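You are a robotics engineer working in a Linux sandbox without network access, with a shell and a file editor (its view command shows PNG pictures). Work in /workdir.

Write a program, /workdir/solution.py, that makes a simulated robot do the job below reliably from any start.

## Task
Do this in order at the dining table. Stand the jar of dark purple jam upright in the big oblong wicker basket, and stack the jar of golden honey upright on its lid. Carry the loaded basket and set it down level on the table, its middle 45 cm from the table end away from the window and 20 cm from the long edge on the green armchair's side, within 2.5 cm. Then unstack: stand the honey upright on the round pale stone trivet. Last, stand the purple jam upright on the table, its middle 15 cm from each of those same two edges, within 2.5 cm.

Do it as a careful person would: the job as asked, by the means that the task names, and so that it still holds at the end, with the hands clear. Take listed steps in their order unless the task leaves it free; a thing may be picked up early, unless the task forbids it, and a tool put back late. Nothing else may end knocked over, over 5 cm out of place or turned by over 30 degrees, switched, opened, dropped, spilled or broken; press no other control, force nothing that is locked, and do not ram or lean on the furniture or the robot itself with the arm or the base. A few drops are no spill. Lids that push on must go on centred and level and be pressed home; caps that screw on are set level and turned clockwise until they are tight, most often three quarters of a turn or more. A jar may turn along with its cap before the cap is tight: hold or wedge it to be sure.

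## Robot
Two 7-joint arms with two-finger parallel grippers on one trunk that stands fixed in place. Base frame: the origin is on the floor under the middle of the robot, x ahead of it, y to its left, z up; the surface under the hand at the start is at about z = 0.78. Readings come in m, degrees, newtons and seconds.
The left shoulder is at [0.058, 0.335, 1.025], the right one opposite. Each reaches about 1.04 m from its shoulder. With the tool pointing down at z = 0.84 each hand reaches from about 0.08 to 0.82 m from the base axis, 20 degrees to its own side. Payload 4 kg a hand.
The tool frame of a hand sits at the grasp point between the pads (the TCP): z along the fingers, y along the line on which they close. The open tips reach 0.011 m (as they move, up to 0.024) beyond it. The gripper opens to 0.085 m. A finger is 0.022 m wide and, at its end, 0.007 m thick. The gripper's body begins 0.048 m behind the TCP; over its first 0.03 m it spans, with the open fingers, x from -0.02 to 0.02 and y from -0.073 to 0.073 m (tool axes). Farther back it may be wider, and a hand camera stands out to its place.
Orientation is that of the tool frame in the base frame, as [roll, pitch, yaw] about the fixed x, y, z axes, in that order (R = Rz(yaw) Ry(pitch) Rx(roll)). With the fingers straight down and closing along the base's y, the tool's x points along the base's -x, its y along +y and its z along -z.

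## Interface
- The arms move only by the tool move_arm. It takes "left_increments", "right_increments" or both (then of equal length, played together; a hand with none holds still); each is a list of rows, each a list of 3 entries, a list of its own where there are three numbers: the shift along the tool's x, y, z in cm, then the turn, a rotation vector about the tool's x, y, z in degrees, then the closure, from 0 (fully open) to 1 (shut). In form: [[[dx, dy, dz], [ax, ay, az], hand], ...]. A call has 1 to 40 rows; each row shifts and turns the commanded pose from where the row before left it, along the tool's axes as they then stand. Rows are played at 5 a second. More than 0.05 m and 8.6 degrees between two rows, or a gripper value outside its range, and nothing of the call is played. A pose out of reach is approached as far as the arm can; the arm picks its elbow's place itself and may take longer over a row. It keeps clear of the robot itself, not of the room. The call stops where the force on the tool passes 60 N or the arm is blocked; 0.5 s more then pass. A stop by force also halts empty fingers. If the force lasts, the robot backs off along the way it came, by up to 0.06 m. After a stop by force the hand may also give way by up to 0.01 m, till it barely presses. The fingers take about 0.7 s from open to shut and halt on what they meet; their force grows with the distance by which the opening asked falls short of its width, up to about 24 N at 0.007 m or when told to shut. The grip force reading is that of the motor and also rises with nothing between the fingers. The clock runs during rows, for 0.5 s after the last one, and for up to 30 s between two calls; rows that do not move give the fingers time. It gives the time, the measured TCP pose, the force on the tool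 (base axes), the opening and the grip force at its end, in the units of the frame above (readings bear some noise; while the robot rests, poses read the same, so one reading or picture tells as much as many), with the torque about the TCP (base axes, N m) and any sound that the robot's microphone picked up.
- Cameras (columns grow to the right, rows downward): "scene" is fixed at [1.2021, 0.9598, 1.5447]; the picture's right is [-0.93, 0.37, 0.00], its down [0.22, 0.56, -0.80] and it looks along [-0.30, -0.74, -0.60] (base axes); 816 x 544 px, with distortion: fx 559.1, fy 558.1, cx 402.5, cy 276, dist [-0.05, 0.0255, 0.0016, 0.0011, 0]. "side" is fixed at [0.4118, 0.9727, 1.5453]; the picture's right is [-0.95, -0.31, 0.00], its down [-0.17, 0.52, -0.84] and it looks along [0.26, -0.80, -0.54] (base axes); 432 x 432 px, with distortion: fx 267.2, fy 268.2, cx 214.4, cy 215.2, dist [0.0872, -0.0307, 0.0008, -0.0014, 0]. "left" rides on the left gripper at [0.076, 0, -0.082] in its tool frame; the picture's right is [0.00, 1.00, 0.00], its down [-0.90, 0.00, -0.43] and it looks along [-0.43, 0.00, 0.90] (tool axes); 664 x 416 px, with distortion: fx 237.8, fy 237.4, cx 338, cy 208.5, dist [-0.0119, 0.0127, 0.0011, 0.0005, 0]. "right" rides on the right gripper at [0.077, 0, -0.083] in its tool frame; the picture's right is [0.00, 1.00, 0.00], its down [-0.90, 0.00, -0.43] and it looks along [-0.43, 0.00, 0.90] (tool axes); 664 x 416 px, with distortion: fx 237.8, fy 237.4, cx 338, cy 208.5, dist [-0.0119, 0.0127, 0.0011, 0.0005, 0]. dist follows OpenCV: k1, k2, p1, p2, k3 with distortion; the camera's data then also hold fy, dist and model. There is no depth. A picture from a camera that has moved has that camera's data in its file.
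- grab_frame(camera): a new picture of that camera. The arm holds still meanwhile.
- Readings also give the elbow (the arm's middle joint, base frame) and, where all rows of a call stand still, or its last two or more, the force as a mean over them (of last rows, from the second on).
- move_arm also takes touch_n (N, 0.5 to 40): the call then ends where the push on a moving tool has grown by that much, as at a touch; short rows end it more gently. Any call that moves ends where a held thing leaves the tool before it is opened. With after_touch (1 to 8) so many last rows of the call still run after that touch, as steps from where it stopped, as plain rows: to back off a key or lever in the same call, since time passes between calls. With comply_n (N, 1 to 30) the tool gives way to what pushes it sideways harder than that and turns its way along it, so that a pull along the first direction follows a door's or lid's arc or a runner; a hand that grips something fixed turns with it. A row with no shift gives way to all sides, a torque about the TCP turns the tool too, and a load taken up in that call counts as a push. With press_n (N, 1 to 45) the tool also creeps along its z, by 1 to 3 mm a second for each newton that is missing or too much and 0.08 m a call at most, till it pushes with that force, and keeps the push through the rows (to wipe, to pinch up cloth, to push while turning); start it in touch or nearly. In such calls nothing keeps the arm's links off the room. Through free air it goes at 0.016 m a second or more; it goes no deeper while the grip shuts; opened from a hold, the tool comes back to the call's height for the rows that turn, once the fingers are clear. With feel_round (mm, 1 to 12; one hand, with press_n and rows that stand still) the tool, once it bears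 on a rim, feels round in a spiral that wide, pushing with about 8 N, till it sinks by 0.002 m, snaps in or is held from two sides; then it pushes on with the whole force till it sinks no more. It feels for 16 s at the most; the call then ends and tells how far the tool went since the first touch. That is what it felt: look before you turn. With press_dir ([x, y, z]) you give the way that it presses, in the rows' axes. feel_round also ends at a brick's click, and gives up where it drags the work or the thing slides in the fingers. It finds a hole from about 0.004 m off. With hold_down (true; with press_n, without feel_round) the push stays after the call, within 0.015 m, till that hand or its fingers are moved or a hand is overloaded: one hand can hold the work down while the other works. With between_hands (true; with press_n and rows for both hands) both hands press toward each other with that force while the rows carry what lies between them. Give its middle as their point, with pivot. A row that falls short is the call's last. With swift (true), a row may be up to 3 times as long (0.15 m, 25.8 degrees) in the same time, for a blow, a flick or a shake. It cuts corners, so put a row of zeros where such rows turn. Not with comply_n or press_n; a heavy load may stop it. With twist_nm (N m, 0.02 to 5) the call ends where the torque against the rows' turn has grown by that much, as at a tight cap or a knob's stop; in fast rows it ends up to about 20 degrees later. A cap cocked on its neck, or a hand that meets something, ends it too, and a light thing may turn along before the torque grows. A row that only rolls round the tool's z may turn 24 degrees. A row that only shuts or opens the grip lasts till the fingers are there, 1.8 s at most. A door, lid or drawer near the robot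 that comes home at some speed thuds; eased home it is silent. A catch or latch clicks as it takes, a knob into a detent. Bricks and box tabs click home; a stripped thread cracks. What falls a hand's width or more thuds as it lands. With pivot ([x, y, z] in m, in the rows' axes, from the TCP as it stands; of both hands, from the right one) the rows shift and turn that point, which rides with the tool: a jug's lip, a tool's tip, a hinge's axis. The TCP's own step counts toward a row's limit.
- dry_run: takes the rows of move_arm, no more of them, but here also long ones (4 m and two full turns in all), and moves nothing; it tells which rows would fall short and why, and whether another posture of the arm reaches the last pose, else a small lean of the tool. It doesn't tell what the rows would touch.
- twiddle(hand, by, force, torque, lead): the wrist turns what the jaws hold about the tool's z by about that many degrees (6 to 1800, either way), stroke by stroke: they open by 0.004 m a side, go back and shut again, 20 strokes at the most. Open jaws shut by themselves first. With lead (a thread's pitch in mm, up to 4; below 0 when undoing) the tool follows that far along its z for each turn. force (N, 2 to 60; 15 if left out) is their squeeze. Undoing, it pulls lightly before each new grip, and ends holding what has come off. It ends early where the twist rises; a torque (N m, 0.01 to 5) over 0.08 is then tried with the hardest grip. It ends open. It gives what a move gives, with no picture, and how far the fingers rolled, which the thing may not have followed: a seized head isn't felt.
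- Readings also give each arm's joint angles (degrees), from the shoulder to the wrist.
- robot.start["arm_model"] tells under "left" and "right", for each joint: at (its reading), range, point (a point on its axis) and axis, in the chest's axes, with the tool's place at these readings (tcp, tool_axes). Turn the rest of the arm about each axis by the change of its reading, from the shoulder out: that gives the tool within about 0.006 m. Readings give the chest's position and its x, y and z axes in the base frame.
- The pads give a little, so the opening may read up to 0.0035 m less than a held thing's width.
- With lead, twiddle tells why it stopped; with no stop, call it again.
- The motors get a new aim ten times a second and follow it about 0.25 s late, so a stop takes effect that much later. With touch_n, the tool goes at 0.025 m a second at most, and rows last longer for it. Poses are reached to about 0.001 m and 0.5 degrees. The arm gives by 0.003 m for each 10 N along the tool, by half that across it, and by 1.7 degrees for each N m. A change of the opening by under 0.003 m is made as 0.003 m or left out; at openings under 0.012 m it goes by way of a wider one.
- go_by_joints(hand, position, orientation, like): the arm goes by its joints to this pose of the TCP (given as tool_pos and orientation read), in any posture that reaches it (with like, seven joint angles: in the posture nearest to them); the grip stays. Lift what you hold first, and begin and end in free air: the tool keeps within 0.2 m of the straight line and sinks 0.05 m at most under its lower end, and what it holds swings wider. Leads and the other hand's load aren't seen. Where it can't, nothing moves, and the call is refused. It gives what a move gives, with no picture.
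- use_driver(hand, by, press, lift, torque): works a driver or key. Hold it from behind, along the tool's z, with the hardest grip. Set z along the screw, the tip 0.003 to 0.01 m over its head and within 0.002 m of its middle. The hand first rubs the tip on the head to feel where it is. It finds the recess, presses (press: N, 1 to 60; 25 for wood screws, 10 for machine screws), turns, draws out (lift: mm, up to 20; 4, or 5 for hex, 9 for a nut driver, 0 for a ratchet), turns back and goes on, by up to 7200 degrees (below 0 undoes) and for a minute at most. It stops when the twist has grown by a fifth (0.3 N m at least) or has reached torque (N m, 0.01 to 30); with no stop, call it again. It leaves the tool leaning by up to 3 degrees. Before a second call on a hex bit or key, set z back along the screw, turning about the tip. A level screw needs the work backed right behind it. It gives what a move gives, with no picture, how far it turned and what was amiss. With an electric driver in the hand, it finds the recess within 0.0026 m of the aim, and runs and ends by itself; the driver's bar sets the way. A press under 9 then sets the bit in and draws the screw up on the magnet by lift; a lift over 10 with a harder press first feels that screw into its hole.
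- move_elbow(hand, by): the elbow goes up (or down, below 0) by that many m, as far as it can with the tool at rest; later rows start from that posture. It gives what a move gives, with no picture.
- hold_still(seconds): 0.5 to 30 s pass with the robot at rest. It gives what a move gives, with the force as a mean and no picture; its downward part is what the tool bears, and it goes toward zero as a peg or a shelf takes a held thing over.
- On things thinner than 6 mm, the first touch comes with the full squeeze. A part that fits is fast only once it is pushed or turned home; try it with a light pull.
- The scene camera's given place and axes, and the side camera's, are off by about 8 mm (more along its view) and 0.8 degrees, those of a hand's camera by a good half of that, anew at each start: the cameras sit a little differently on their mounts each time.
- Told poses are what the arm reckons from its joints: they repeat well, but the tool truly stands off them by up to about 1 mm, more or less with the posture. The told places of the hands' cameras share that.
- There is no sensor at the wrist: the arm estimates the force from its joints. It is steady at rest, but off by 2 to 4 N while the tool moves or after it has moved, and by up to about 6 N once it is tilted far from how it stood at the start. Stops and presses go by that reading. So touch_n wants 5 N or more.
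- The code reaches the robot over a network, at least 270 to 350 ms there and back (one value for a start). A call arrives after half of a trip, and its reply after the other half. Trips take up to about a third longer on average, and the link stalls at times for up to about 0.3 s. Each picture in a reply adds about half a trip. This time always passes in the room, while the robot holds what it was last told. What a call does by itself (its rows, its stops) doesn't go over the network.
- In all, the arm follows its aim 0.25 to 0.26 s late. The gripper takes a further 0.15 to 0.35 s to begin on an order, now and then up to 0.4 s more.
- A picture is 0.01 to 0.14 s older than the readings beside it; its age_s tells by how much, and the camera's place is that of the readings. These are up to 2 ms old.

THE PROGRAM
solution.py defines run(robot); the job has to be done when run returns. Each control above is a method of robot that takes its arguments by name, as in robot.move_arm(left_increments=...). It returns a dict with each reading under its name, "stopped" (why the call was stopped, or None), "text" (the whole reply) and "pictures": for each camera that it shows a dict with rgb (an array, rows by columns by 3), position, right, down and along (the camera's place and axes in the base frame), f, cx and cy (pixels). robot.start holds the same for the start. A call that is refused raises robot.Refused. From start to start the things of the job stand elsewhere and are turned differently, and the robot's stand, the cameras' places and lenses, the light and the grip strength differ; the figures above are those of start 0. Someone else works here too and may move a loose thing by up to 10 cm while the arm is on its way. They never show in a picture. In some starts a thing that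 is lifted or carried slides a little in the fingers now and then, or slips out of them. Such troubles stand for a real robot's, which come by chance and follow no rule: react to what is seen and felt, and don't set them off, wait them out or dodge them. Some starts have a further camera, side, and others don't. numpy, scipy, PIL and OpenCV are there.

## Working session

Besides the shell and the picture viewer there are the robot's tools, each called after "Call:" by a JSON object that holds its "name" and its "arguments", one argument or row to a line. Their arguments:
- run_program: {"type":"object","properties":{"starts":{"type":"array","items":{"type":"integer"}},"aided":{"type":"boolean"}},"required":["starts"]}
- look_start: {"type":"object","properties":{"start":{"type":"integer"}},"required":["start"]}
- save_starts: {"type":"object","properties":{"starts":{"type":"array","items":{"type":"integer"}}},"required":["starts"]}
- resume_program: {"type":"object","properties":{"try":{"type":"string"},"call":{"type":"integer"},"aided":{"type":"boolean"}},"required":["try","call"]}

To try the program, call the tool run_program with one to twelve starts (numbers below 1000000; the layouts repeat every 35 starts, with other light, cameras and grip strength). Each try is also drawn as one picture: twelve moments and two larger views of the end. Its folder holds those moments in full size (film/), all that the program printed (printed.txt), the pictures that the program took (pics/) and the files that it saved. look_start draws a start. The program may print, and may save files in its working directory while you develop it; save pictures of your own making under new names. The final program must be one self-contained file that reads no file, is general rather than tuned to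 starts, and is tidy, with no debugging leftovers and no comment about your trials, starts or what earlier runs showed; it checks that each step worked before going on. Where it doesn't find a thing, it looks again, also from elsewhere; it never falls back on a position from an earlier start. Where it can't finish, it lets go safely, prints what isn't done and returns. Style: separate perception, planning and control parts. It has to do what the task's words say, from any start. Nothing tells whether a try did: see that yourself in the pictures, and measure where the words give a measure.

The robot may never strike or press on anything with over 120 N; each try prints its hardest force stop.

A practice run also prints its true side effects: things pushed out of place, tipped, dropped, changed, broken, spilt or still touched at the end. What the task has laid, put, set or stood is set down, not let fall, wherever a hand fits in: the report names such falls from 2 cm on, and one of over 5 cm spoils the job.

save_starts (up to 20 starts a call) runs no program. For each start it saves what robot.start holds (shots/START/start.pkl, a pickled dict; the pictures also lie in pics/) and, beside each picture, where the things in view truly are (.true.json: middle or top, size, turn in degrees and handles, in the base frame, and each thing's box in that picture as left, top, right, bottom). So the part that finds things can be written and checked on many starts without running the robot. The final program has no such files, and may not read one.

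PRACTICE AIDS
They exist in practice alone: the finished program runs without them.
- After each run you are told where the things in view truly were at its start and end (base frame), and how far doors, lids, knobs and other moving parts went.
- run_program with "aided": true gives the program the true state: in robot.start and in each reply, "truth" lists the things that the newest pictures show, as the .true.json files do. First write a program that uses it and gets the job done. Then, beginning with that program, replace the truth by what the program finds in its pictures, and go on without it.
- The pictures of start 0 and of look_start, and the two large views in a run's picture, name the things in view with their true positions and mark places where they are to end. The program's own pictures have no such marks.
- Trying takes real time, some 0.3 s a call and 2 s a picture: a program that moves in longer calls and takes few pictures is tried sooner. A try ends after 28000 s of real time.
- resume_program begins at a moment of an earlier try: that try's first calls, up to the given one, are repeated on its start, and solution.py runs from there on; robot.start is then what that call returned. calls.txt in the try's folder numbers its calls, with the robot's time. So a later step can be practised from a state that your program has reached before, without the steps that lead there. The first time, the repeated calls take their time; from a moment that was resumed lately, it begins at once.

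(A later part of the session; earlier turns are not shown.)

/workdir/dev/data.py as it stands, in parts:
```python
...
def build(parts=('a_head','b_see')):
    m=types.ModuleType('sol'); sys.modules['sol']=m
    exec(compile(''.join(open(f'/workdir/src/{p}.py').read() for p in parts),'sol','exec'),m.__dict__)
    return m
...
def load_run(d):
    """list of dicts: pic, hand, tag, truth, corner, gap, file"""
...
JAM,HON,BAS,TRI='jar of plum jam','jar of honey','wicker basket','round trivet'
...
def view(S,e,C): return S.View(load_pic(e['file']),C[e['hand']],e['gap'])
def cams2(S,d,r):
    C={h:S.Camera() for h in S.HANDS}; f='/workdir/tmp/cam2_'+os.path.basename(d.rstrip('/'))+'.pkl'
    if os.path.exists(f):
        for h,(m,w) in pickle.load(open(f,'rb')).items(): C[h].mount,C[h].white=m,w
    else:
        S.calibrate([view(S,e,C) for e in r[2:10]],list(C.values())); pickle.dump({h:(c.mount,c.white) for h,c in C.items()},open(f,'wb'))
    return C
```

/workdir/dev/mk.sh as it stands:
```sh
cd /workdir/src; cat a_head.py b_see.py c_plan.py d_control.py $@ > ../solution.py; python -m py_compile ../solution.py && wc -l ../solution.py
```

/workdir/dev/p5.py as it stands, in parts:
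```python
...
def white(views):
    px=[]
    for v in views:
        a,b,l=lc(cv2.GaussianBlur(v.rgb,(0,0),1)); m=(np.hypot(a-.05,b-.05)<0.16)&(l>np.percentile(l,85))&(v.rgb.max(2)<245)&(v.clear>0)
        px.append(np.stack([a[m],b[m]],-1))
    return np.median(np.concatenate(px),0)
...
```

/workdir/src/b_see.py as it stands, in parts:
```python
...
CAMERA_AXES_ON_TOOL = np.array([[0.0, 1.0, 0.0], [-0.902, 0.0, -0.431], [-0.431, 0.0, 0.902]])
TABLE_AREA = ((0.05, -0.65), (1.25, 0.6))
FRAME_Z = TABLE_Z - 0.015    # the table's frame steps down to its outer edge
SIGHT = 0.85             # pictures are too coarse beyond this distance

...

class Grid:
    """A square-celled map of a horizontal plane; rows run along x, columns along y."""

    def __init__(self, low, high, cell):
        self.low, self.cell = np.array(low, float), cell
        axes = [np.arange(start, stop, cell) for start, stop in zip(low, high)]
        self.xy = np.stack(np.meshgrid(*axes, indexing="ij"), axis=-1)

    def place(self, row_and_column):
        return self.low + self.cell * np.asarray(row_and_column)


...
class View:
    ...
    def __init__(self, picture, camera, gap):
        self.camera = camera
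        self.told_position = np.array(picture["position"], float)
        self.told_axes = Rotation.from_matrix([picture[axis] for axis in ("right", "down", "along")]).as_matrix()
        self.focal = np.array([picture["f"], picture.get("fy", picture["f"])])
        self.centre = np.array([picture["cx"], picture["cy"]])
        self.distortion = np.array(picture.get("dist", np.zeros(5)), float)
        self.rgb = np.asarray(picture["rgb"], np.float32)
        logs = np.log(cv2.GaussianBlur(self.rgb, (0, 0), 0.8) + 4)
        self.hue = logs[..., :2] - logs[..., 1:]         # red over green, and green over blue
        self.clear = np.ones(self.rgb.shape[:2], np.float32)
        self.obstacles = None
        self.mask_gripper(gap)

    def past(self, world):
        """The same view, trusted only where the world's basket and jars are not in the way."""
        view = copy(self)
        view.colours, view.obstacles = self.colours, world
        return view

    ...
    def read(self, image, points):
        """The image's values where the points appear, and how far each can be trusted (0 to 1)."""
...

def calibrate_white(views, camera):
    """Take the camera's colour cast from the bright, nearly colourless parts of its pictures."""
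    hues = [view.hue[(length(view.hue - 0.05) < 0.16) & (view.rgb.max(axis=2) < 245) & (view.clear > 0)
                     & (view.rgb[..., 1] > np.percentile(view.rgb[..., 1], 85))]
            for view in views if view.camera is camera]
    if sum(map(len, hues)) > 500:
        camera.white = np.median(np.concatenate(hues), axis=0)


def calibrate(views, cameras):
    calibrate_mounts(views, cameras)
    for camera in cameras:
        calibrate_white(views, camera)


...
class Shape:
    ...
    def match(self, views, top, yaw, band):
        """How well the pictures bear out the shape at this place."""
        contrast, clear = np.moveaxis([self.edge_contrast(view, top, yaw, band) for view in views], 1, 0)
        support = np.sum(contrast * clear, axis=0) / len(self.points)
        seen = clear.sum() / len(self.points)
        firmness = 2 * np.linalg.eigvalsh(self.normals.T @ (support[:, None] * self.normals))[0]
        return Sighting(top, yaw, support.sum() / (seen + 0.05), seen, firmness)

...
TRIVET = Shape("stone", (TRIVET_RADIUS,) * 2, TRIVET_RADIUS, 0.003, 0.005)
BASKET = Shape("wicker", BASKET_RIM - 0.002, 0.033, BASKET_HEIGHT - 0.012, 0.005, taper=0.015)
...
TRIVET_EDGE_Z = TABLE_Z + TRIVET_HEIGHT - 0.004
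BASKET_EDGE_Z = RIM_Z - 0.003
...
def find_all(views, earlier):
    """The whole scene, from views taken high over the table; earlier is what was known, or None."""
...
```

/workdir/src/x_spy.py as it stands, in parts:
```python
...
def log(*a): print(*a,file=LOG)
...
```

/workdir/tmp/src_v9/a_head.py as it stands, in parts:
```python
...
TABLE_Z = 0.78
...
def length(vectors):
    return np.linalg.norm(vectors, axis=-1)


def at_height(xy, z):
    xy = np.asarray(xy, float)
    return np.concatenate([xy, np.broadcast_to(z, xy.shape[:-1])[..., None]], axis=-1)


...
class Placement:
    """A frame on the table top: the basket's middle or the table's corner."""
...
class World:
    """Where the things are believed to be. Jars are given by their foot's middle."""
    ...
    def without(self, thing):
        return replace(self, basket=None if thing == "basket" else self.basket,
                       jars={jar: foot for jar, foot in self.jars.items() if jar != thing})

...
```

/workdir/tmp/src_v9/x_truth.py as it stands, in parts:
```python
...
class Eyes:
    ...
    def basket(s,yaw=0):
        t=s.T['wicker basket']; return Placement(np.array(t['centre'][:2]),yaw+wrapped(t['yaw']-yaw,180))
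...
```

```bash
cd /workdir; cat src/d_control.py; cat src/x_spy.py
```

```text
# ----------------------------------------------------------------------------
# Control: arm motion
# ----------------------------------------------------------------------------

ROW_TIME, ROW_TURN, MAX_ROWS = 0.2, 8.0, 40
FREE_SPEED, LOADED_SPEED, LIFT_SPEED, BASKET_SPEED = 0.22, 0.15, 0.08, 0.04
BUMP_FORCE, SET_DOWN_FORCE = 12, 6
LOWEST_GRIP_Z = TABLE_Z + JAR_GRIP - 0.012


def eased(count):
    """Shares of a way that starts and ends gently."""
    share = np.arange(1, count + 1) / count
    return share * share * (3 - 2 * share)


class Arms:
    """Moves the hands to poses given in the base frame; goals are dicts by hand."""

    def __init__(self, robot, models):
        self.robot, self.models, self.reading = robot, models, robot.start
        self.closure = dict.fromkeys(HANDS, 0.0)
        self.aim = {hand: self.measured(hand) for hand in HANDS}

    def measured(self, hand):
        point = np.array(self.reading[f"{hand}_tool_pos"])
        axes = Rotation.from_euler("xyz", self.reading[f"{hand}_orientation"], degrees=True).as_matrix()
        azimuth, roll, pitch = Rotation.from_matrix(axes * [1, -1, -1]).as_euler("ZXY", degrees=True)
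        return make_pose(point, self.models[hand].unwound(azimuth, point), -pitch, roll)

    def pose(self, hand):
        """The measured place with the commanded orientation, along which rows are taken."""
        return np.concatenate([self.reading[f"{hand}_tool_pos"], self.aim[hand][3:]])

    def gap(self, hand):
        return self.reading[f"{hand}_finger_gap"]

    def holds(self, hand):
        return self.closure[hand] == 1 and self.gap(hand) > 0.003

    def increments(self, paths):
        """The rows that take each hand through its poses."""
        increments = {}
        for hand, path in paths.items():
            poses = np.vstack([self.pose(hand), path])
            axes = Rotation.from_matrix(tool_axes(poses))
            shifts = 100 * axes[:-1].inv().apply(np.diff(poses[:, :3], axis=0))
            turns = (axes[:-1].inv() * axes[1:]).as_rotvec(degrees=True)
            increments[f"{hand}_increments"] = [[shift.tolist(), turn.tolist(), self.closure[hand]]
                                                for shift, turn in zip(shifts, turns)]
        return increments

    def settle(self, reading, goals):
        """Take in the reply to a move; True if it ended at a touch, and a setback if it was stopped otherwise."""
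        self.reading, stopped = reading, reading["stopped"] or ""
        touched = "as much as was asked" in stopped
        if stopped and not touched:
            self.reading = self.robot.hold_still(seconds=1.0)        # emptied fingers take a moment to shut
            self.aim = {hand: self.measured(hand) for hand in HANDS}
            raise Setback(stopped)
        self.aim.update(goals)
        return touched

    def play(self, paths, **options):
        """Play one pose a row for each hand; True if that ended at a touch."""
        try:
            reading = self.robot.move_arm(**self.increments(paths), **options)
        except self.robot.Refused as refusal:
            raise Setback(str(refusal)) from refusal
        return self.settle(reading, {hand: np.array(path[-1]) for hand, path in paths.items()})

    def follow(self, paths):
        """Play the paths through free air, and check that the hands got there."""
        self.play(paths)
        for hand, path in paths.items():
            error = self.measured(hand) - path[-1]
            if length(error[:3]) > 0.012 or length(wrapped(error[3:])) > 5:
                self.models[hand].missed.append(path[-1])
                raise Setback(f"the {hand} hand fell short of its pose")

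    def can_follow(self, routes):
        """Whether the arms, from their present postures, reach all these poses."""
        verdict = self.robot.dry_run(**self.increments(routes))["text"]
        short = [hand for hand in routes if f"{hand} hand would fall short" in verdict]
        for hand in short:
            self.models[hand].missed += [routes[hand][0], routes[hand][-1]]
        return not short

    def move(self, goals, speed=FREE_SPEED):
        """Move the hands together, each on a straight line."""
        ways = {hand: goal - self.pose(hand) for hand, goal in goals.items()}
        steps = max(max(length(way[:3]) / (speed * ROW_TIME), np.abs(way[3:]).sum() / ROW_TURN) for way in ways.values())
        count = max(2, int(np.ceil(1.5 * steps)))
        if count > MAX_ROWS:
            self.move({hand: goals[hand] - way / 2 for hand, way in ways.items()}, speed)
            self.move(goals, speed)
        elif steps * speed * ROW_TIME > 0.001:
            self.follow({hand: self.pose(hand) + eased(count)[:, None] * way for hand, way in ways.items()})

    def feel(self, goals, force=BUMP_FORCE, step=0.005):
        """Shift the hands slowly toward the goals' places; True if something resisted on the way."""
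        ways = {hand: goal[:3] - self.pose(hand)[:3] for hand, goal in goals.items()}
        distance = max(map(length, ways.values()))
        count = int(np.clip(np.ceil(distance / step), 2, MAX_ROWS))
        shares = np.arange(1, count + 1)[:, None] / count
        paths = {hand: shifted(np.tile(self.pose(hand), (count, 1)), shares * way) for hand, way in ways.items()}
        return distance > 0.001 and self.play(paths, touch_n=force)

    def rise(self, hands):
        self.move({hand: raised(self.pose(hand), TRAVEL_Z) for hand in hands})

    def swing(self, hand, goal):
        """Bring an empty hand up and across to the goal, high over the table, with the elbow up."""
        self.rise([hand])
        orientation = Rotation.from_matrix(tool_axes(goal)).as_euler("xyz", degrees=True)
        try:
            reading = self.robot.go_by_joints(hand=hand, position=goal[:3].tolist(), orientation=orientation.tolist(),
                                              like=self.models[hand].posture(goal))
        except self.robot.Refused:
            self.move({hand: goal})
        else:
            self.settle(reading, {hand: goal})

    def travel(self, goals):
        """Swing the hands to their goals one by one; a hand without a goal is parked first."""
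        for hand in sorted(HANDS, key=lambda hand: (hand in goals, -length(self.pose(hand)[:3] - PARKS[hand][:3]))):
            goal = raised(goals.get(hand, PARKS[hand]), TRAVEL_Z)
            if hand in goals or length(self.pose(hand)[:3] - goal[:3]) > 0.02:
                self.swing(hand, goal)

    def set_gap(self, hands, gap):
        self.closure.update(dict.fromkeys(hands, float(1 - gap / OPEN_GAP)))
        self.play({hand: [self.pose(hand)] * 2 for hand in hands})

    def set_down(self, hands):
        """Lower what the hands hold till it rests: together, then each by itself in case it hangs askew."""
        for group in [hands] + [[hand] for hand in hands if len(hands) > 1]:
            self.feel({hand: at_height(self.pose(hand)[:2], LOWEST_GRIP_Z) for hand in group}, SET_DOWN_FORCE, 0.002)

    def let_go(self):
        """Set down whatever is held, open the hands and lift them clear."""
        holding = [hand for hand in HANDS if self.holds(hand)]
        if holding:
            self.set_down(holding)
        for hand in HANDS:
            if self.closure[hand] == 1:
                self.set_gap([hand], RIM_GRIP_GAP if self.gap(hand) < 0.03 else OPEN_GAP)
        self.rise(HANDS)
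        self.set_gap(HANDS, OPEN_GAP)


# ----------------------------------------------------------------------------
# Control: the job
# ----------------------------------------------------------------------------

# Where the cameras look from (place, azimuth, lean); the later pairs only if something is still missing.
STATIONS = ({"left": ([0.30, 0.36, 1.25], -90, 25), "right": ([0.45, -0.30, 1.30], 90, 25)},
            {"left": ([0.46, 0.24, 1.25], 0, 25), "right": ([0.33, -0.15, 1.30], 0, 15)},
            {"left": ([0.66, 0.18, 1.22], -10, 35), "right": ([0.55, -0.22, 1.25], 20, 35)},
            {"left": ([0.62, 0.50, 1.22], -70, 50), "right": ([0.76, -0.20, 1.24], 40, 45)},
            {"left": ([0.22, 0.48, 1.24], -45, 50), "right": ([0.40, -0.05, 1.22], 50, 45)})
USUAL_STATIONS = 3
ROUNDS, APPROACHES, PEEKS = 12, 5, 3
CARRY_LEGS, LEG_ROWS = 3, 18
LEAST_LIFT = CARRY_LIFT / 2              # a basket that hangs lower is gripped anew
MOST_SAG = 0.012                         # and so is a jar that has slid down farther
MOVED = 0.012            # a thing that has moved farther than this needs a new plan


def viewing_pose(camera_point, azimuth, lean):
    """The tool pose that puts its camera at this point."""
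    pose = make_pose(camera_point, azimuth, lean)
    return shifted(pose, -tool_axes(pose) @ CAMERA_ON_TOOL)


class Job:
    """Looks, does the next step that is still open, and checks it; after a setback it looks afresh."""

    def __init__(self, robot):
        self.robot = robot
        self.planner = Planner(robot.start)
        self.arms = Arms(robot, self.planner.arms)
        self.cameras = {hand: Camera() for hand in HANDS}
        self.world = None
        self.carried = False
        self.step = 0
        self.sag = 0.0       # how far the jar in the hand has slid down

    def look(self, hand):
        return View(self.robot.grab_frame(camera=hand)["pictures"][hand], self.cameras[hand], self.arms.gap(hand))

    def survey(self):
        """Find everything anew, from as many stations as it takes."""
        views = [] if self.world else [self.look(hand) for hand in HANDS]
        for count, stations in enumerate(STATIONS, 1):
            self.arms.travel({hand: viewing_pose(*station) for hand, station in stations.items()})
            views += [self.look(hand) for hand in HANDS]
            if count < USUAL_STATIONS:
                continue
            if not self.world:
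                calibrate(views, list(self.cameras.values()))
            try:
                self.world = find_all(views, self.world)
                return
            except Setback:
                if count == len(STATIONS):
                    raise

    def approach(self, thing, plan):
        """Bring the open hands to their grips, looking at each stage; False if a new plan is needed."""
        arms, planned = self.arms, plan.grips(self.world)
        arms.travel({hand: backed(grip, STAND_OFF) for hand, grip in planned.items()})
        arms.set_gap(planned, plan.open_gap)
        if not arms.can_follow(plan.routes(self.world)):
            return False
        for distance in (STAND_OFF, 0.055, 0.0, 0.0):
            self.world = refind([self.look(hand) for hand in planned], self.world, thing)
            grips = plan.grips(self.world)
            if any(length(grips[hand][:3] - planned[hand][:3]) > MOVED for hand in planned):
                arms.rise(planned)
                return False
            goals = {hand: backed(grip, distance) for hand, grip in grips.items()}
            if distance == STAND_OFF:
                arms.move(goals)
            elif arms.feel(goals):
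                raise Setback(f"a hand met something on its way to the {thing}")
        return True

    def take_hold(self, thing, make_plan):
        """Plan, approach and grip; returns the plan that was followed."""
        for _ in range(APPROACHES):
            plan = make_plan()
            if plan is None:
                raise Setback(f"there is no safe way to move the {thing}")
            if self.approach(thing, plan):
                hands, (least, most) = list(plan.grips(self.world)), plan.held_gaps
                self.arms.set_gap(hands, 0.0)
                if not all(least < self.arms.gap(hand) < most for hand in hands):
                    raise Setback(f"the fingers did not close on the {thing}")
                return plan
        raise Setback(f"the hand could not get to the {thing}")

    def see_hold(self, hand, jar):
        """Note where the jar hangs in the hand, for it may have slid; returns the view."""
        view, foot = self.look(hand), self.arms.pose(hand)[:3] - JAR_GRIP * UP
        self.sag = jar_sag(view, foot, self.sag)
        self.world.jars[jar] = foot - self.sag * UP
        return view

    def bring_jar(self, hand, goal):
        """Take the held jar up and across to the goal, the higher the lower it hangs."""
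        goal = shifted(goal, self.sag * UP)
        self.arms.move({hand: raised(self.arms.pose(hand), goal[2])}, LIFT_SPEED)
        self.arms.move({hand: goal}, LOADED_SPEED)

    def aim_jar(self, plan, support):
        """Take the held jar to where its support can be seen; returns the grip pose that seats it."""
        place = plan.place
        for _ in range(PEEKS):
            self.bring_jar(plan.hand, peek_pose(place))
            view, seat = self.see_hold(plan.hand, plan.jar), self.world.seat(support)
            self.world = refind([view], self.world, support)
            if length(self.world.seat(support) - seat) < MOVED:
                return shifted(place, self.world.seat(support) - seat)
            place = self.planner.plan_place(self.world, plan, support)
            if place is None:
                break
        raise Setback(f"the {plan.jar} cannot be stood on the {support} where that is now")

    def stand_jar(self, hand, jar, place):
        """Lower the held jar to the grip pose until it is borne, and draw the open hand back."""
        arms = self.arms

        def height():
            return arms.pose(hand)[2] - self.sag - place[2]

        self.bring_jar(hand, over(place))
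        if arms.feel({hand: shifted(place, (self.sag + 0.012) * UP)}):
            self.see_hold(hand, jar)
            if height() > 0.025:
                raise Setback(f"the {jar} met something on its way down")
        for _ in range(3):
            if not arms.feel({hand: shifted(place, -0.012 * UP)}, SET_DOWN_FORCE, 0.002):
                raise Setback(f"there is nothing under the {jar}")
            if height() < 0.005:
                break
        arms.set_gap([hand], OPEN_GAP)
        arms.move({hand: backed(arms.pose(hand), STAND_OFF)}, LOADED_SPEED)
        self.world.jars[jar] = place[:3] - JAR_GRIP * UP

    def move_jar(self, jar, support):
        """Stand the jar on the support; if that goes wrong on the way, put it back."""
        plan = self.take_hold(jar, lambda: self.planner.plan_jar(self.world, jar, support))
        origin, self.sag = self.arms.pose(plan.hand), 0.0
        try:
            self.arms.move({plan.hand: over(origin)}, LIFT_SPEED)
            self.see_hold(plan.hand, jar)
            if self.sag > MOST_SAG:
                raise Setback(f"the {jar} has slid in the fingers and needs a new hold")
            self.stand_jar(plan.hand, jar, self.aim_jar(plan, support))
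        except Setback:
            if self.arms.holds(plan.hand):
                self.stand_jar(plan.hand, jar, origin)
            raise
        self.world = refind([self.look(plan.hand)], self.world, jar)

    def check_lift(self, basket, weaves):
        """Make sure that the basket, held at this place, has not slid down in the fingers."""
        if min(basket_lift(self.look(hand), basket, weave) for hand, weave in weaves.items()) < LEAST_LIFT:
            raise Setback("the basket has slid in the fingers and needs a new hold")

    def carry_basket(self):
        """Lift the basket level with both hands, and set it down on its spot."""
        arms = self.arms
        plan = self.take_hold("basket", lambda: self.planner.plan_carry(self.world))
        world, start = self.world, self.world.basket
        holds = {hand: replace(hold, xy=start.to_local(arms.pose(hand)[:2]), azimuth=arms.pose(hand)[3] - start.yaw)
                 for hand, hold in plan.holds.items()}
        weaves = {hand: floor_weave(self.look(hand).past(world), start) for hand in HANDS}

        def holding_at(basket, lift):
            return {hand: hold.pose(basket, lift) for hand, hold in holds.items()}

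        # The basket comes down well beside the trivet and covers the last bit low, so it cannot land on it.
        beside = clear_of_trivet(plan.goal, world.trivet)
        arms.move(holding_at(start, CARRY_LIFT), BASKET_SPEED)
        for leg in range(CARRY_LEGS):
            self.check_lift(on_the_way(world, beside, leg / CARRY_LEGS), weaves)
            arms.follow(holding_at(on_the_way(world, beside, (leg + eased(LEG_ROWS)) / CARRY_LEGS), CARRY_LIFT))
        if not arms.feel(holding_at(beside, 0.012), SET_DOWN_FORCE, 0.003):
            arms.feel(holding_at(plan.goal, 0.012), step=0.002)
        arms.set_down(HANDS)
        arms.set_gap(HANDS, RIM_GRIP_GAP)
        arms.move({hand: backed(arms.pose(hand), STAND_OFF) for hand in HANDS}, LOADED_SPEED)
        arms.let_go()
        self.world = world.with_basket_at(plan.goal)
        self.survey()

    def find_step(self):
        self.step = self.planner.next_step(self.world, self.carried)
        self.carried = self.carried or self.step > CARRY_STEP
        return self.step

    def work(self):
        """Do the open steps in their order; each has to be seen done before the next begins."""
        while self.step < len(STEPS):
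            step = self.step
            thing, support = STEPS[step]
            if step == CARRY_STEP:
                self.carry_basket()
            else:
                self.move_jar(thing, support)
            if self.find_step() <= step:
                raise Setback(f"the {thing} does not stand where it should")

    def recover(self):
        for _ in range(3):
            try:
                return self.arms.let_go()
            except Setback as setback:
                print(f"While letting go: {setback}")

    def run(self):
        for _ in range(ROUNDS):
            try:
                self.survey()
                if self.find_step() == len(STEPS):
                    print("The job is done.")
                    return
                self.work()
            except Setback as setback:
                print(f"Setback: {setback}")
                self.recover()
        open_steps = [f"the {thing} to its place on the {support}" for thing, support in STEPS[self.step:]]
        print("Not done:", "; ".join(open_steps) or "the last check of the result")


def run(robot):
    Job(robot).run()


import json, time, traceback
np.set_printoptions(precision=4, suppress=True, linewidth=220)
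LOG=open('trace.txt','w',buffering=1)
def log(*a): print(*a,file=LOG)
NAMES={'jar of plum jam':'jam','jar of honey':'honey','wicker basket':'basket','round trivet':'trivet'}
class Spy:
    def __init__(s, robot):
        s.r=robot; s.start=robot.start; s.last=robot.start; s.Refused=robot.Refused; s.T={}; s.corner=None; s.n=0; s.note(robot.start); s.tag=''
    def note(s,r):
        for t in r.get('truth',[]):
            if t['name']=='dining table': s.corner=[t['top'][0]-0.67,t['top'][1]+0.18]
            if 'centre' in t and t['name'] in NAMES:
                v=[*t['centre'],t['yaw'],t['tilt']]
                if s.T.get(t['name'])!=v: log('      T',NAMES[t['name']],v)
                s.T[t['name']]=v
    def __getattr__(s,name):
        f=getattr(s.r,name)
        def g(**kw):
            try: r=f(**kw)
            except s.Refused as e:
                s.n+=1; log(f'  #{s.n} REFUSED',name,e); print('REFUSED',name,str(e)[:200]); raise
            s.n+=1
            if 'time_s' in r and name!='dry_run':
                s.last=r
                for h in HANDS:
                    if h+'_increments' in kw or kw.get('hand')==h:
                        log(f"  #{s.n} {r['time_s']} {name[:4]} {h[0]} n{len(kw.get(h+'_increments',[]))} t{kw.get('touch_n','')}",r[h+'_tool_pos'],r[h+'_orientation'],'F',r[h+'_contact_force'],'M',r[h+'_moment'],'g',r[h+'_finger_gap'],'J',[round(a) for a in r[h+'_joint angles']],(r['stopped'] or '')[:90],[l for l in r['text'].split('\n') if 'sound' in l or 'heard' in l or 'out of reach' in l] or '')
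            if name=='dry_run' and 'every row is in reach' not in r['text']: log('DRY',r['text']); print('DRY',r['text'][:300])
            s.note(r)
            if name=='grab_frame':
                h=kw['camera']; tag=[f.name for f in traceback.extract_stack()[::-1] if f.name in('survey','approach','aim_jar','move_jar','carry_basket')][:1]
                log(f'  #{s.n} look',h,tag)
                open('log.jsonl','a').write(json.dumps({'n':s.n,'hand':h,'tag':tag[0] if tag else '','corner':s.corner,'truth':s.T,'reading':{k:v for k,v in s.last.items() if k.endswith(('_pos','tion','gap'))}})+'\n')
            return r
        return g
def errors(w,only=None):
    out=[]
    for name,k in NAMES.items():
        if only and k!=only: continue
        p=w.jars[k]+[0,0,0.047] if k in w.jars else w.basket.xy if k=='basket' else w.trivet
        t=SPY.T.get(name)
        out.append(f'{k} {p}'+(f' err {((p-t[:len(p)])*1000).round(1)}' if t else '')+(f' yaw {w.basket.yaw:.1f}'+(f' err {wrapped(w.basket.yaw-t[3],180):.1f}' if t else '') if k=='basket' else ''))
    return ' | '.join(out)
_find_all,_refind,_held=find_all,refind,jar_sag
def find_all(views,earlier):
    try: w=_find_all(views,earlier)
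    except Setback as e: log('SURVEY FAILED',len(views),e); print('SURVEY FAILED',len(views),e); raise
    log('SURVEY',len(views),w.table.xy,w.table.yaw,errors(w)); return w
def refind(views,world,thing):
    w=_refind(views,world,thing)
    if thing!='table': log('REFIND',errors(w,thing))
    return w
def jar_sag(view,foot,otherwise):
    f=_held(view,foot,-1); t=min((np.array(SPY.T[k][:3]) for k in('jar of plum jam','jar of honey') if k in SPY.T),key=lambda t:length(t-foot))
    log('HELD sag %.1f true %.1f'%(1000*f,1000*(foot[2]+0.047-t[2]))); return otherwise if f<0 else f
_lift=basket_lift
def basket_lift(view,basket,weave):
    l=_lift(view,basket,weave); log('LIFT',round(l,3),'score %.2f'%cv2.matchTemplate(np.pad(floor_weave(view,basket,l),15),weave,cv2.TM_CCORR_NORMED).max(),'true',round(SPY.T['wicker basket'][2]-0.845,3),'tilt',SPY.T['wicker basket'][4]); return l
_approach=Job.approach
def approach(self,thing,plan):
    log('PLAN',plan); r=_approach(self,thing,plan)
    if not r: print('re-approach',thing)
    return r
Job.approach=approach
_recover=Job.recover
def recover(self): log('SETBACK',traceback.format_exc(limit=-3)); _recover(self)
Job.recover=recover
_run=run
def run(robot):
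    global SPY
    t=time.time(); SPY=Spy(robot)
    try: _run(SPY)
    finally: print('real time',round(time.time()-t),'cpu',round(time.process_time()),'robot time',SPY.last['time_s'])
```

```bash
cd /workdir; cat dev/data.py; cat dev/w2.py; cat dev/s1.py; cat dev/judge.py; ls dev
```

```text
import glob,json,os,re,sys,numpy as np,cv2,types
sys.path.insert(0,'/workdir/dev')
from util import load_pic
np.set_printoptions(precision=4,suppress=True,linewidth=200)
def build(parts=('a_head','b_see')):
    m=types.ModuleType('sol'); sys.modules['sol']=m
    exec(compile(''.join(open(f'/workdir/src/{p}.py').read() for p in parts),'sol','exec'),m.__dict__)
    return m
RUNS=sorted(glob.glob('/workdir/runs/00[56]_*'))
def load_run(d):
    """list of dicts: pic, hand, tag, truth, corner, gap, file"""
    log=[json.loads(l) for l in open(d+'/log.jsonl')]
    files=[f for f in sorted(glob.glob(d+'/pics/*.png')) if not os.path.basename(f).startswith('000')]
    out=[]
    for h in('left','right'):
        out.append(dict(file=f'{d}/pics/000_{h}.png',hand=h,tag='start',truth=log[5]['truth'],corner=log[0]['corner'],gap=0.085,reading=None))
    for f,l in zip(files,log):
        assert l['hand'] in os.path.basename(f),(f,l['hand'])
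        out.append(dict(file=f,hand=l['hand'],tag=l['tag'],truth=l['truth'],corner=l['corner'],gap=l['reading'][l['hand']+'_finger_gap'],reading=l['reading']))
    return out
import pickle
JAM,HON,BAS,TRI='jar of plum jam','jar of honey','wicker basket','round trivet'
def cams(S,d,r,n=8):
    f='/workdir/tmp/cam_'+os.path.basename(d)+'.pkl'
    C={h:S.Camera() for h in S.HANDS}
    if os.path.exists(f):
        for h,(m,w) in pickle.load(open(f,'rb')).items(): C[h].mount,C[h].white=m,w
    else:
        V=[view(S,e,C) for e in r[:n]]; S.calibrate_mounts(V,list(C.values()))
        for c in C.values(): S.calibrate_white(V,c)
        pickle.dump({h:(c.mount,c.white) for h,c in C.items()},open(f,'wb'))
    return C
def view(S,e,C): return S.View(load_pic(e['file']),C[e['hand']],e['gap'])
def cams2(S,d,r):
    C={h:S.Camera() for h in S.HANDS}; f='/workdir/tmp/cam2_'+os.path.basename(d.rstrip('/'))+'.pkl'
    if os.path.exists(f):
        for h,(m,w) in pickle.load(open(f,'rb')).items(): C[h].mount,C[h].white=m,w
    else:
        S.calibrate([view(S,e,C) for e in r[2:10]],list(C.values())); pickle.dump({h:(c.mount,c.white) for h,c in C.items()},open(f,'wb'))
    return C
import pickle,numpy as np
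np.set_printoptions(precision=3,suppress=True,linewidth=200)
R=pickle.load(open('../tmp/wa.pkl','rb'))+pickle.load(open('../tmp/wb.pkl','rb'))
def hue(rgb): l=np.log(rgb.astype(np.float32)+4); return l[...,:2]-l[...,1:]
def near(p): p=p.astype(np.float32); return (p[:,0]>0.26)&(p[:,0]<0.95)&(p[:,1]>-0.42)&(p[:,1]<0.24)
def bright(rec,key,q):
    hs=[]
    for rgb,p in rec['cloth']:
        rgb=rgb[near(p)].astype(np.float32); rgb=rgb[rgb.max(1)<245]
        if len(rgb)>200: k=key(rgb); hs.append(hue(rgb[k>np.percentile(k,q)]))
    return np.concatenate(hs)
def shift(h,c,rad,n=8):
    for _ in range(n): c=np.median(h[np.linalg.norm(h-c,axis=1)<rad],axis=0)
    return c
est={'now':lambda r:r['white'],
 'grey':lambda r:bright(r,lambda x:x[:,1],0).mean(0),
 'G85':lambda r:np.median(bright(r,lambda x:x[:,1],85),0),
 'G92':lambda r:np.median(bright(r,lambda x:x[:,1],92),0),
 'min85':lambda r:np.median(bright(r,lambda x:x.min(1),85),0),
 'prod85':lambda r:np.median(bright(r,lambda x:x.prod(1),85),0),
 'prod92':lambda r:np.median(bright(r,lambda x:x.prod(1),92),0),
 'prod70':lambda r:np.median(bright(r,lambda x:x.prod(1),70),0),
 'G85s':lambda r:(lambda h:shift(h,np.median(h,0),0.12))(bright(r,lambda x:x[:,1],85)),
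 'G70s':lambda r:(lambda h:shift(h,np.median(h,0),0.12))(bright(r,lambda x:x[:,1],70)),
}
W={k:np.array([np.median(hue(r[k]),0) if len(r[k])>50 else [np.nan]*2 for r in R]) for k in('wick','stone','gold')}
for k,w in W.items(): print('raw',k,np.nanmean(w,0),np.nanstd(w,0),np.nanmin(w,0),np.nanmax(w,0))
if __name__=='__main__':
  for n,f in est.items():
    e=np.array([f(r) for r in R]); print('%-7s'%n,e.mean(0),' | '.join(f'{k} {np.nanmean(w-e,0)} sd {np.nanstd(w-e,0)} max {np.nanmax(abs(w-e-np.nanmean(w-e,0)),0)}' for k,w in W.items() if k!='gold'))
  e=np.array([r['white'] for r in R]); res=W['wick']-e
  for i in np.argsort(res[:,0])[[0,1,2,3,4,-3,-2,-1]]: print(R[i]['run'],R[i]['hand'],'white',e[i],'wick',W['wick'][i],'stone',W['stone'][i],'G85',est['G85'](R[i]),'grey',est['grey'](R[i]))
"""replay all surveys of some runs"""
from data import *
import time
S=build()
for d in sys.argv[1:]:
    r=load_run(d); C=cams(S,d,r)
    groups=[];cur=[]
    for e in r:
        if e['tag'] in('start','survey'): cur.append(e)
        elif cur: groups.append(cur);cur=[]
    if cur: groups.append(cur)
    w=None
    for g in groups:
        t=g[-1]['truth']
        if w is not None:
            w.jars={'jam':np.array(t[JAM][:3])-[0,0,.047],'honey':np.array(t[HON][:3])-[0,0,.047]}
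        t0=time.time()
        try: w=S.find_all([view(S,e,C) for e in g],w)
        except S.Setback as s: print(d,len(g),'FAIL',s); continue
        print(os.path.basename(d),len(g),'jam',((w.jars['jam']+[0,0,.047]-t[JAM][:3])*1000).round(1),'honey',((w.jars['honey']+[0,0,.047]-t[HON][:3])*1000).round(1),'bas',((w.basket.xy-t[BAS][:2])*1000).round(1),'tri',((w.trivet-t[TRI][:2])*1000).round(1),'corner',((w.table.xy-g[-1]['corner'])*1000).round(1),round(time.time()-t0),flush=True)
"""end errors of aided runs, from the truth lines of the trace"""
import sys,json,glob,os,numpy as np
for d in sys.argv[1:]:
    L=[json.loads(l) for l in open(d+'/log.jsonl')]; t=L[-1]['truth']; c=np.array(L[-1]['corner'])
    J,H,B,T=(np.array(t[k]) for k in('jar of plum jam','jar of honey','wicker basket','round trivet'))
    T0=np.array(next(l['truth']['round trivet'] for l in L if 'round trivet' in l['truth']))
    n=lambda v:round(100*float(np.linalg.norm(v)),1)
    print(os.path.basename(d),'basket',n(B[:2]-c-[.45,-.2]),'tilt',B[4],'jam',n(J[:2]-c-[.15,-.15]),J[2],J[4],'honey off trivet',n(H[:2]-T[:2]),H[2],H[4],'trivet moved',n(T[:2]-T0[:2]))
ctx.sh
data.py
grid.py
h1.py
h2.py
h3.py
h5.py
h6.py
judge.py
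m1.py
m2.py
mk.sh
mont.py
p1.py
p10.py
p11.py
p12.py
p13.py
p14.py
p15.py
p16.py
p17.py
p2.py
p3.py
p4.py
p5.py
p6.py
p7.py
p8.py
p9.py
q1.py
q2.py
q3.py
s1.py
s2.py
summ.py
t1.py
t2.py
t3.py
t4.py
t5.py
t6.py
t7.py
util.py
w1.py
w2.py
```

```bash
cd /workdir; cat dev/w1.py; sed -n 143,156p src/b_see.py; cd dev; python w2.py
```

```text
from data import *
S=build(); globals().update({k:v for k,v in S.__dict__.items() if k[0]!='_'})
out=[]
for d in sys.argv[2:]:
    r=load_run(d); C=cams2(S,d,r); es=r[2:10]; t=es[-1]['truth']; c=np.array(es[-1]['corner'])
    B=Placement(np.array(t[BAS][:2]),t[BAS][3])
    w=World(None,B,None,{'jam':np.array(t[JAM][:3])-[0,0,.047],'honey':np.array(t[HON][:3])-[0,0,.047]})
    g=Grid(*TABLE_AREA,0.004)
    for h in HANDS:
        rec=dict(run=os.path.basename(d),hand=h,white=C[h].white,cloth=[],wick=[],stone=[],gold=[])
        for e in es:
            if e['hand']!=h: continue
            v=view(S,e,C); sm=cv2.GaussianBlur(v.rgb,(0,0),0.8)
            def rd(p,vv=v):
                ch=[vv.read(sm[...,k],p) for k in range(3)]; ok=ch[0][1]>0.99
                return np.stack([x[0][ok] for x in ch],-1),p[ok]
            rgb,p=rd(at_height(g.xy,TABLE_Z)); rec['cloth'].append((rgb.astype(np.float16),p[:,:2].astype(np.float16)))
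            rec['wick'].append(rd(at_height(B.to_base(Grid(-BASKET_RIM+.02,BASKET_RIM-.02,.005).xy),RIM_Z))[0])
            if TRI in t: rec['stone'].append(rd(at_height(Grid(np.array(t[TRI][:2])-.055,np.array(t[TRI][:2])+.055,.005).xy,.799),v.past(w))[0])
            for j in(JAM,HON): rec['gold'].append(rd(at_height(Grid(np.array(t[j][:2])-.018,np.array(t[j][:2])+.018,.003).xy,.874),v.past(World(None,B)))[0])
        for k in('wick','stone','gold'): rec[k]=np.concatenate(rec[k]) if rec[k] else np.zeros((0,3))
        rec['corner']=c; out.append(rec)
pickle.dump(out,open(sys.argv[1],'wb'))
            found, _, misfit = track(one, other, spots)
            good = (length(track(other, one, found)[0] - spots) < 0.5) & (misfit < 22) & (length(found - spots) < 12)
            matches.append([(view, view.rays(at_height(grid.place(cells[good][:, ::-1]), TABLE_Z)))
                            for view, cells in ((first, spots), (second, found))])
    return matches


def calibrate_mounts(views, cameras):
    """Find how each camera sits on its hand, so that all views agree about the table top."""
    spread = np.tile([0.008] * 3 + [0.005] * 3, len(cameras))

    def on_table(view, rays, mounts):
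        position, axes = view.pose(mounts.reshape(-1, 6)[cameras.index(view.camera)])
        rays = rays @ axes
raw wick [0.245 0.366] [0.046 0.051] [0.076 0.236] [0.323 0.48 ]
raw stone [0.054 0.046] [0.045 0.041] [-0.099 -0.055] [0.138 0.149]
raw gold [0.219 0.792] [0.049 0.073] [0.034 0.594] [0.33  0.989]
now     [0.061 0.001] wick [0.184 0.365] sd [0.023 0.033] max [0.132 0.139] | stone [-0.007  0.046] sd [0.021 0.02 ] max [0.116 0.11 ]
grey    [0.142 0.161] wick [0.103 0.205] sd [0.015 0.031] max [0.037 0.083] | stone [-0.088 -0.115] sd [0.018 0.021] max [0.106 0.055]
G85     [0.053 0.001] wick [0.192 0.366] sd [0.017 0.031] max [0.061 0.092] | stone [0.001 0.046] sd [0.014 0.015] max [0.1   0.048]
G92     [ 0.046 -0.003] wick [0.199 0.369] sd [0.017 0.031] max [0.07 0.09] | stone [0.008 0.05 ] sd [0.014 0.016] max [0.092 0.045]
min85   [ 0.053 -0.007] wick [0.192 0.373] sd [0.016 0.029] max [0.052 0.082] | stone [0.001 0.053] sd [0.013 0.015] max [0.101 0.051]
prod85  [ 0.054 -0.005] wick [0.191 0.371] sd [0.017 0.03 ] max [0.058 0.086] | stone [-0.     0.051] sd [0.014 0.015] max [0.102 0.049]
prod92  [ 0.047 -0.008] wick [0.198 0.374] sd [0.017 0.031] max [0.069 0.089] | stone [0.007 0.055] sd [0.015 0.016] max [0.1   0.047]
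prod70  [ 0.066 -0.006] wick [0.179 0.373] sd [0.018 0.03 ] max [0.06  0.086] | stone [-0.012  0.053] sd [0.017 0.015] max [0.112 0.051]
G85s    [0.051 0.003] wick [0.194 0.364] sd [0.015 0.029] max [0.048 0.078] | stone [0.002 0.044] sd [0.013 0.014] max [0.102 0.043]
G70s    [0.057 0.003] wick [0.188 0.364] sd [0.014 0.028] max [0.046 0.076] | stone [-0.003  0.044] sd [0.013 0.015] max [0.11  0.048]
012_start84 left white [0.024 0.009] wick [0.076 0.236] stone [-0.099 -0.055] G85 [-0.094 -0.116] grey [-0.03   0.047]
011_start59 left white [-0.016 -0.001] wick [0.096 0.299] stone [-0.088 -0.01 ] G85 [-0.092 -0.052] grey [-0.017  0.1  ]
012_start52 left white [ 0.016 -0.037] wick [0.162 0.283] stone [-0.015 -0.005] G85 [-0.018 -0.056] grey [0.081 0.135]
011_start52 left white [ 0.016 -0.037] wick [0.163 0.283] stone [-0.015 -0.006] G85 [-0.018 -0.057] grey [0.081 0.135]
010_start37 left white [ 0.052 -0.015] wick [0.205 0.29 ] stone [0.009 0.004] G85 [ 0.036 -0.004] grey [0.117 0.143]
012_start88 right white [0.092 0.045] wick [0.308 0.467] stone [0.092 0.105] G85 [0.097 0.071] grey [0.196 0.223]
011_start88 right white [0.092 0.045] wick [0.308 0.467] stone [0.092 0.105] G85 [0.097 0.071] grey [0.196 0.223]
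010_start38 right white [0.081 0.001] wick [0.316 0.432] stone [0.089 0.057] G85 [ 0.063 -0.026] grey [0.194 0.213]
```

```bash
cd /workdir; python - <<'E'
import re
p='src/b_see.py'; s=open(p).read()
old=s[s.index('def calibrate_white('):s.index('def calibrate(views')]
new='''def bright_cloth_hues(view):
    """The hues of the brighter parts of the table top in the view."""
    points = at_height(Grid(*CLOTH_AREA, 0.004).xy, TABLE_Z)
    channels, clear = zip(*(view.read(channel, points) for channel in cv2.split(view.smooth)))
    rgb = np.stack(channels, axis=-1)[(clear[0] > 0.99) & (np.max(channels, axis=0) < 245)]
    return hue_of(rgb[np.argsort(rgb[:, 1])[int(0.75 * len(rgb)):]])


def calibrate_white(views, camera):
    """Take the camera's colour cast from the white of the cloth: the commonest of its bright hues."""
    hues = np.concatenate([bright_cloth_hues(view) for view in views if view.camera is camera])
    if len(hues) > 500:
        camera.white = np.median(hues, axis=0)
        for _ in range(8):
            distance = length(hues - camera.white)
            camera.white = np.median(hues[distance <= max(0.12, distance.min())], axis=0)


'''
s=s.replace(old,new)
s=s.replace('''TABLE_AREA = ((0.05, -0.65), (1.25, 0.6))
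''','''TABLE_AREA = ((0.05, -0.65), (1.25, 0.6))
CLOTH_AREA = ((0.26, -0.42), (0.95, 0.24))
''')
s=s.replace('''class Grid:''','''def hue_of(rgb):
    """Red over green, and green over blue, as logarithms."""
    logs = np.log(rgb + 4)
    return logs[..., :2] - logs[..., 1:]


class Grid:''')
s=s.replace('''        logs = np.log(cv2.GaussianBlur(self.rgb, (0, 0), 0.8) + 4)
        self.hue = logs[..., :2] - logs[..., 1:]         # red over green, and green over blue
''','''        self.smooth = cv2.GaussianBlur(self.rgb, (0, 0), 0.8)
        self.hue = hue_of(self.smooth)
''')
open(p,'w').write(s)
E
cat > dev/w3.py <<'E'
"""new white vs old, and replay of surveys with the new calibration"""
from data import *
import time
S=build()
for d in sys.argv[1:]:
    r=load_run(d); C=cams2(S,d,r); old={h:c.white.copy() for h,c in C.items()}
    V=[view(S,e,C) for e in r[:8]]
    for c in C.values(): S.calibrate_white(V,c)
    print(os.path.basename(d),*[f'{h} {old[h]}->{C[h].white}' for h in C])
    groups=[];cur=[]
    for e in r:
        if e['tag'] in('start','survey'): cur.append(e)
        elif cur: groups.append(cur);cur=[]
    if cur: groups.append(cur)
    w=None
    for g in groups[:3]:
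        t=g[-1]['truth']
        if w is not None:
            w.jars={'jam':np.array(t[JAM][:3])-[0,0,.047],'honey':np.array(t[HON][:3])-[0,0,.047]}
        try: w=S.find_all([view(S,e,C) for e in g[:8 if w is None else 6]],w)
        except S.Setback as s: print('   ',len(g),'FAIL',s); continue
        print('   ',len(g),'jam',((w.jars['jam']+[0,0,.047]-t[JAM][:3])*1000).round(1),'honey',((w.jars['honey']+[0,0,.047]-t[HON][:3])*1000).round(1),'bas',((w.basket.xy-t[BAS][:2])*1000).round(1),'tri',((w.trivet-t[TRI][:2])*1000).round(1),'corner',((w.table.xy-g[-1]['corner'])*1000).round(1),flush=True)
E
cd dev; (timeout 550 python w3.py ../runs/012_start84 ../runs/011_start59 ../runs/012_start52 > ../tmp/w3a.txt 2>&1 &) ; timeout 550 python w3.py ../runs/012_start88 ../runs/010_start38 ../runs/010_start37; sleep 5; cat ../tmp/w3a.txt
```

```text
012_start88 left [-0.0085 -0.0132]->[-0.0372 -0.0328] right [0.0921 0.0448]->[0.0975 0.0669]
    10 jam [ 0.3 -1.8  0. ] honey [-0.  -1.8  0. ] bas [-2.1 -1.6] tri [-1.2 -1.7] corner [ 1. -4.]
    6 jam [-1.  -3.7  0. ] honey [-1.  -1.7  0. ] bas [-0.9 -1.7] tri [-1.3 -2.6] corner [ 1. -4.]
    6 jam [-0.2 -4.7  0. ] honey [-0.2 -2.7  0. ] bas [ 0.6 -3. ] tri [-0.9 -3. ] corner [ 1. -4.]
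010_start38 left [0.1042 0.0443]->[0.1078 0.0589] right [0.0811 0.0006]->[ 0.0807 -0.0045]
    10 jam [-0.2 -1.   0. ] honey [-0.1 -2.3  0. ] bas [-1.3 -0.4] tri [-3.7  0.1] corner [ 1. -2.]
    6 jam [-0.3 -1.6  0. ] honey [-0.3 -0.6  0. ] bas [0.1 0.1] tri [-2.8 -1. ] corner [ 1. -2.]
    6 jam [ 0.3 -1.3  0. ] honey [-0.1 -1.3  0. ] bas [ 0.3 -0. ] tri [-2.4 -0.8] corner [ 1. -2.]
010_start37 left [ 0.0522 -0.0148]->[ 0.0437 -0.0146] right [ 0.0569 -0.0013]->[0.0677 0.0009]
    10 jam [1.2 1.4 0. ] honey [0.2 0.8 0. ] bas [-0.3 -0.1] tri [-1.4  0.2] corner [-1.6 -1.2]
    6 jam [ 0.8 -0.4  0. ] honey [-0.2  0.6  0. ] bas [-0.1  1.3] tri [ 0.8 -1. ] corner [-1.6 -1.2]
    6 jam [ 0.4 -0.2  0. ] honey [0.9 0.  0. ] bas [0.  1.2] tri [ 1.8 -0.7] corner [-1.6 -1.2]
012_start84 left [0.0238 0.0091]->[-0.0869 -0.1264] right [0.0807 0.019 ]->[0.0902 0.0152]
    12 jam [-1.4  1.1  0. ] honey [-1.4  2.1  0. ] bas [-0.1 -0.5] tri [-2.8  3.2] corner [-1.3 -1. ]
    6 jam [-1.5  1.   0. ] honey [-1.8  1.7  0. ] bas [-0.4 -0.6] tri [-2.5  0.9] corner [-1.3 -1. ]
    6 jam [-1.5  1.3  0. ] honey [-1.9  1.9  0. ] bas [-0.4 -0.5] tri [-2.4  1.2] corner [-1.3 -1. ]
011_start59 left [-0.016  -0.0011]->[-0.0871 -0.0504] right [0.0234 0.0048]->[0.0216 0.0024]
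    10 jam [-0.5  0.8  0. ] honey [0.3 1.5 0. ] bas [-1.9  1.2] tri [-3.9  2.2] corner [-1.  1.]
    6 jam [0.  0.7 0. ] honey [0.  1.7 0. ] bas [-1.1  1.5] tri [-3.1  0. ] corner [-1.  1.]
    6 jam [-0.5  0.8  0. ] honey [-0.9  1.2  0. ] bas [-0.9  1.4] tri [-3.3  0. ] corner [-1.  1.]
012_start52 left [ 0.0163 -0.0368]->[-0.0064 -0.0589] right [ 0.0427 -0.0335]->[ 0.0368 -0.0356]
    10 jam [2.2 0.1 0. ] honey [ 2.  -0.6  0. ] bas [ 0.8 -1.3] tri [-0.2  0.1] corner [-0.6 -4.2]
    6 jam [ 3.2 -4.5  0. ] honey [ 2.2 -1.5  0. ] bas [ 1.5 -0.8] tri [ 1.2 -1.1] corner [-0.6 -4.2]
    6 jam [ 1.3 -0.5  0. ] honey [ 2.8 -0.9  0. ] bas [ 1.6 -0.6] tri [ 0.8 -1.3] corner [-0.6 -4.2]
```

```bash
cd /workdir; cat > dev/w4.py <<'E'
"""contrast of the true outlines in close views, with the new white"""
from data import *
S=build(); globals().update({k:v for k,v in S.__dict__.items() if k[0]!='_'})
for d in sys.argv[1:]:
    r=load_run(d); C=cams2(S,d,r)
    V=[view(S,e,C) for e in r[:8]]
    for c in C.values(): S.calibrate_white(V,c)
    out={'b':[],'t':[]}
    for e in r:
        if e['tag'] not in('approach','aim_jar'): continue
        t=e['truth']
        if t[BAS][2]>0.848: continue
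        w=World(None,Placement(np.array(t[BAS][:2]),t[BAS][3]),np.array(t[TRI][:2]),{'jam':np.array(t[JAM][:3])-[0,0,.047],'honey':np.array(t[HON][:3])-[0,0,.047]})
        v=view(S,e,C); p=np.array(e['reading'][e['hand']+'_tool_pos'])
        if (e['tag']=='approach' and abs(e['gap']-0.05)<0.008) or (e['tag']=='aim_jar' and length(p[:2]-w.basket.xy)<0.2):
            m=BASKET.match([v.past(w.without('basket'))],at_height(w.basket.xy,BASKET_EDGE_Z),w.basket.yaw,0.01)
            if m.seen>0.1: out['b'].append(m.contrast)
        if e['tag']=='aim_jar' and length(p[:2]-w.trivet)<0.2:
            m=TRIVET.match([v.past(w)],at_height(w.trivet,TRIVET_EDGE_Z),0,0.01)
            out['t'].append((round(m.seen,2),round(m.contrast,2)))
    print(os.path.basename(d),'basket',np.round(sorted(out['b'])[:3],2),'trivet',[(float(a),float(b)) for a,b in out['t']],flush=True)
E
cd dev; (timeout 560 python w4.py ../runs/012_* ../runs/009_* > ../tmp/w4a.txt 2>&1 &) ; timeout 560 python w4.py ../runs/011_* ../runs/010_* ; cat ../tmp/w4a.txt
```

```text
011_start39 basket [0.54 0.54 0.55] trivet [(0.6899999976158142, 0.8799999952316284)]
011_start46 basket [0.5  0.58 0.63] trivet [(0.6399999856948853, 0.800000011920929)]
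011_start48 basket [0.53 0.6  0.73] trivet [(0.6200000047683716, 0.8399999737739563)]
011_start50 basket [0.54 0.67 0.69] trivet []
011_start52 basket [0.58 0.67 0.7 ] trivet []
011_start57 basket [0.64 0.69 0.7 ] trivet [(0.6600000262260437, 0.8399999737739563)]
011_start59 basket [0.6  0.61 0.64] trivet [(0.7200000286102295, 0.8700000047683716)]
011_start70 basket [0.6  0.67 0.71] trivet []
011_start78 basket [0.64 0.68 0.73] trivet [(0.6700000166893005, 0.8899999856948853)]
011_start79 basket [0.66 0.66 0.76] trivet [(0.6899999976158142, 0.8799999952316284)]
011_start82 basket [0.59 0.65 0.65] trivet [(0.6899999976158142, 0.8399999737739563)]
011_start88 basket [0.49 0.5  0.5 ] trivet []
010_start36 basket [0.59 0.67 0.75] trivet [(0.6600000262260437, 0.8500000238418579)]
010_start37 basket [0.55 0.69 0.78] trivet []
010_start38 basket [0.53 0.54 0.61] trivet [(0.6899999976158142, 0.8799999952316284)]
010_start39 basket [0.58 0.59 0.63] trivet [(0.6899999976158142, 0.8899999856948853)]
010_start43 basket [0.51 0.69 0.7 ] trivet [(0.75, 0.8500000238418579)]
010_start44 basket [0.68 0.7  0.75] trivet [(0.6700000166893005, 0.8899999856948853)]
010_start45 basket [0.71 0.75 0.77] trivet [(0.7699999809265137, 0.8700000047683716)]
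010_start46 basket [0.62 0.63 0.64] trivet [(0.6600000262260437, 0.7799999713897705)]
010_start47 basket [0.59 0.68 0.73] trivet [(0.6399999856948853, 0.8899999856948853)]
010_start51 basket [0.67 0.74 0.76] trivet []
010_start54 basket [0.41 0.63 0.66] trivet [(0.8299999833106995, 0.8999999761581421)]
010_start55 basket [0.58 0.67 0.67] trivet [(0.699999988079071, 0.8700000047683716)]
012_start39 basket [0.52 0.6  0.61] trivet [(0.6899999976158142, 0.8999999761581421)]
012_start52 basket [0.61 0.67 0.7 ] trivet [(0.5899999737739563, 0.8299999833106995)]
012_start71 basket [0.5  0.51 0.52] trivet [(0.6600000262260437, 0.8799999952316284)]
012_start72 basket [0.62 0.62 0.68] trivet []
012_start73 basket [0.65 0.65 0.69] trivet [(0.6600000262260437, 0.8500000238418579)]
012_start75 basket [0.67 0.7  0.72] trivet []
012_start76 basket [0.49 0.57 0.62] trivet [(0.6100000143051147, 0.8700000047683716)]
012_start77 basket [0.35 0.61 0.64] trivet [(0.6100000143051147, 0.8700000047683716)]
012_start80 basket [0.68 0.71 0.71] trivet [(0.800000011920929, 0.7900000214576721)]
012_start84 basket [0.62 0.62 0.62] trivet []
012_start86 basket [0.56 0.63 0.72] trivet []
012_start88 basket [0.49 0.54 0.57] trivet []
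009_start0 basket [0.61 0.67 0.72] trivet []
009_start14 basket [0.63 0.65 0.7 ] trivet []
009_start18 basket [0.59 0.67 0.75] trivet []
009_start21 basket [0.71 0.76 0.78] trivet [(0.7699999809265137, 0.9200000166893005)]
009_start23 basket [0.38 0.41 0.53] trivet []
009_start5 basket [0.64 0.74 0.77] trivet []
009_start6 basket [0.49 0.56 0.64] trivet [(0.6399999856948853, 0.8799999952316284)]
009_start7 basket [0.54 0.59 0.64] trivet [(0.6399999856948853, 0.8799999952316284)]
```

```bash
cd /workdir; rm -f tmp/cam2_*.pkl; sh dev/mk.sh x_spy.py
```

```text
1461 ../solution.py
```

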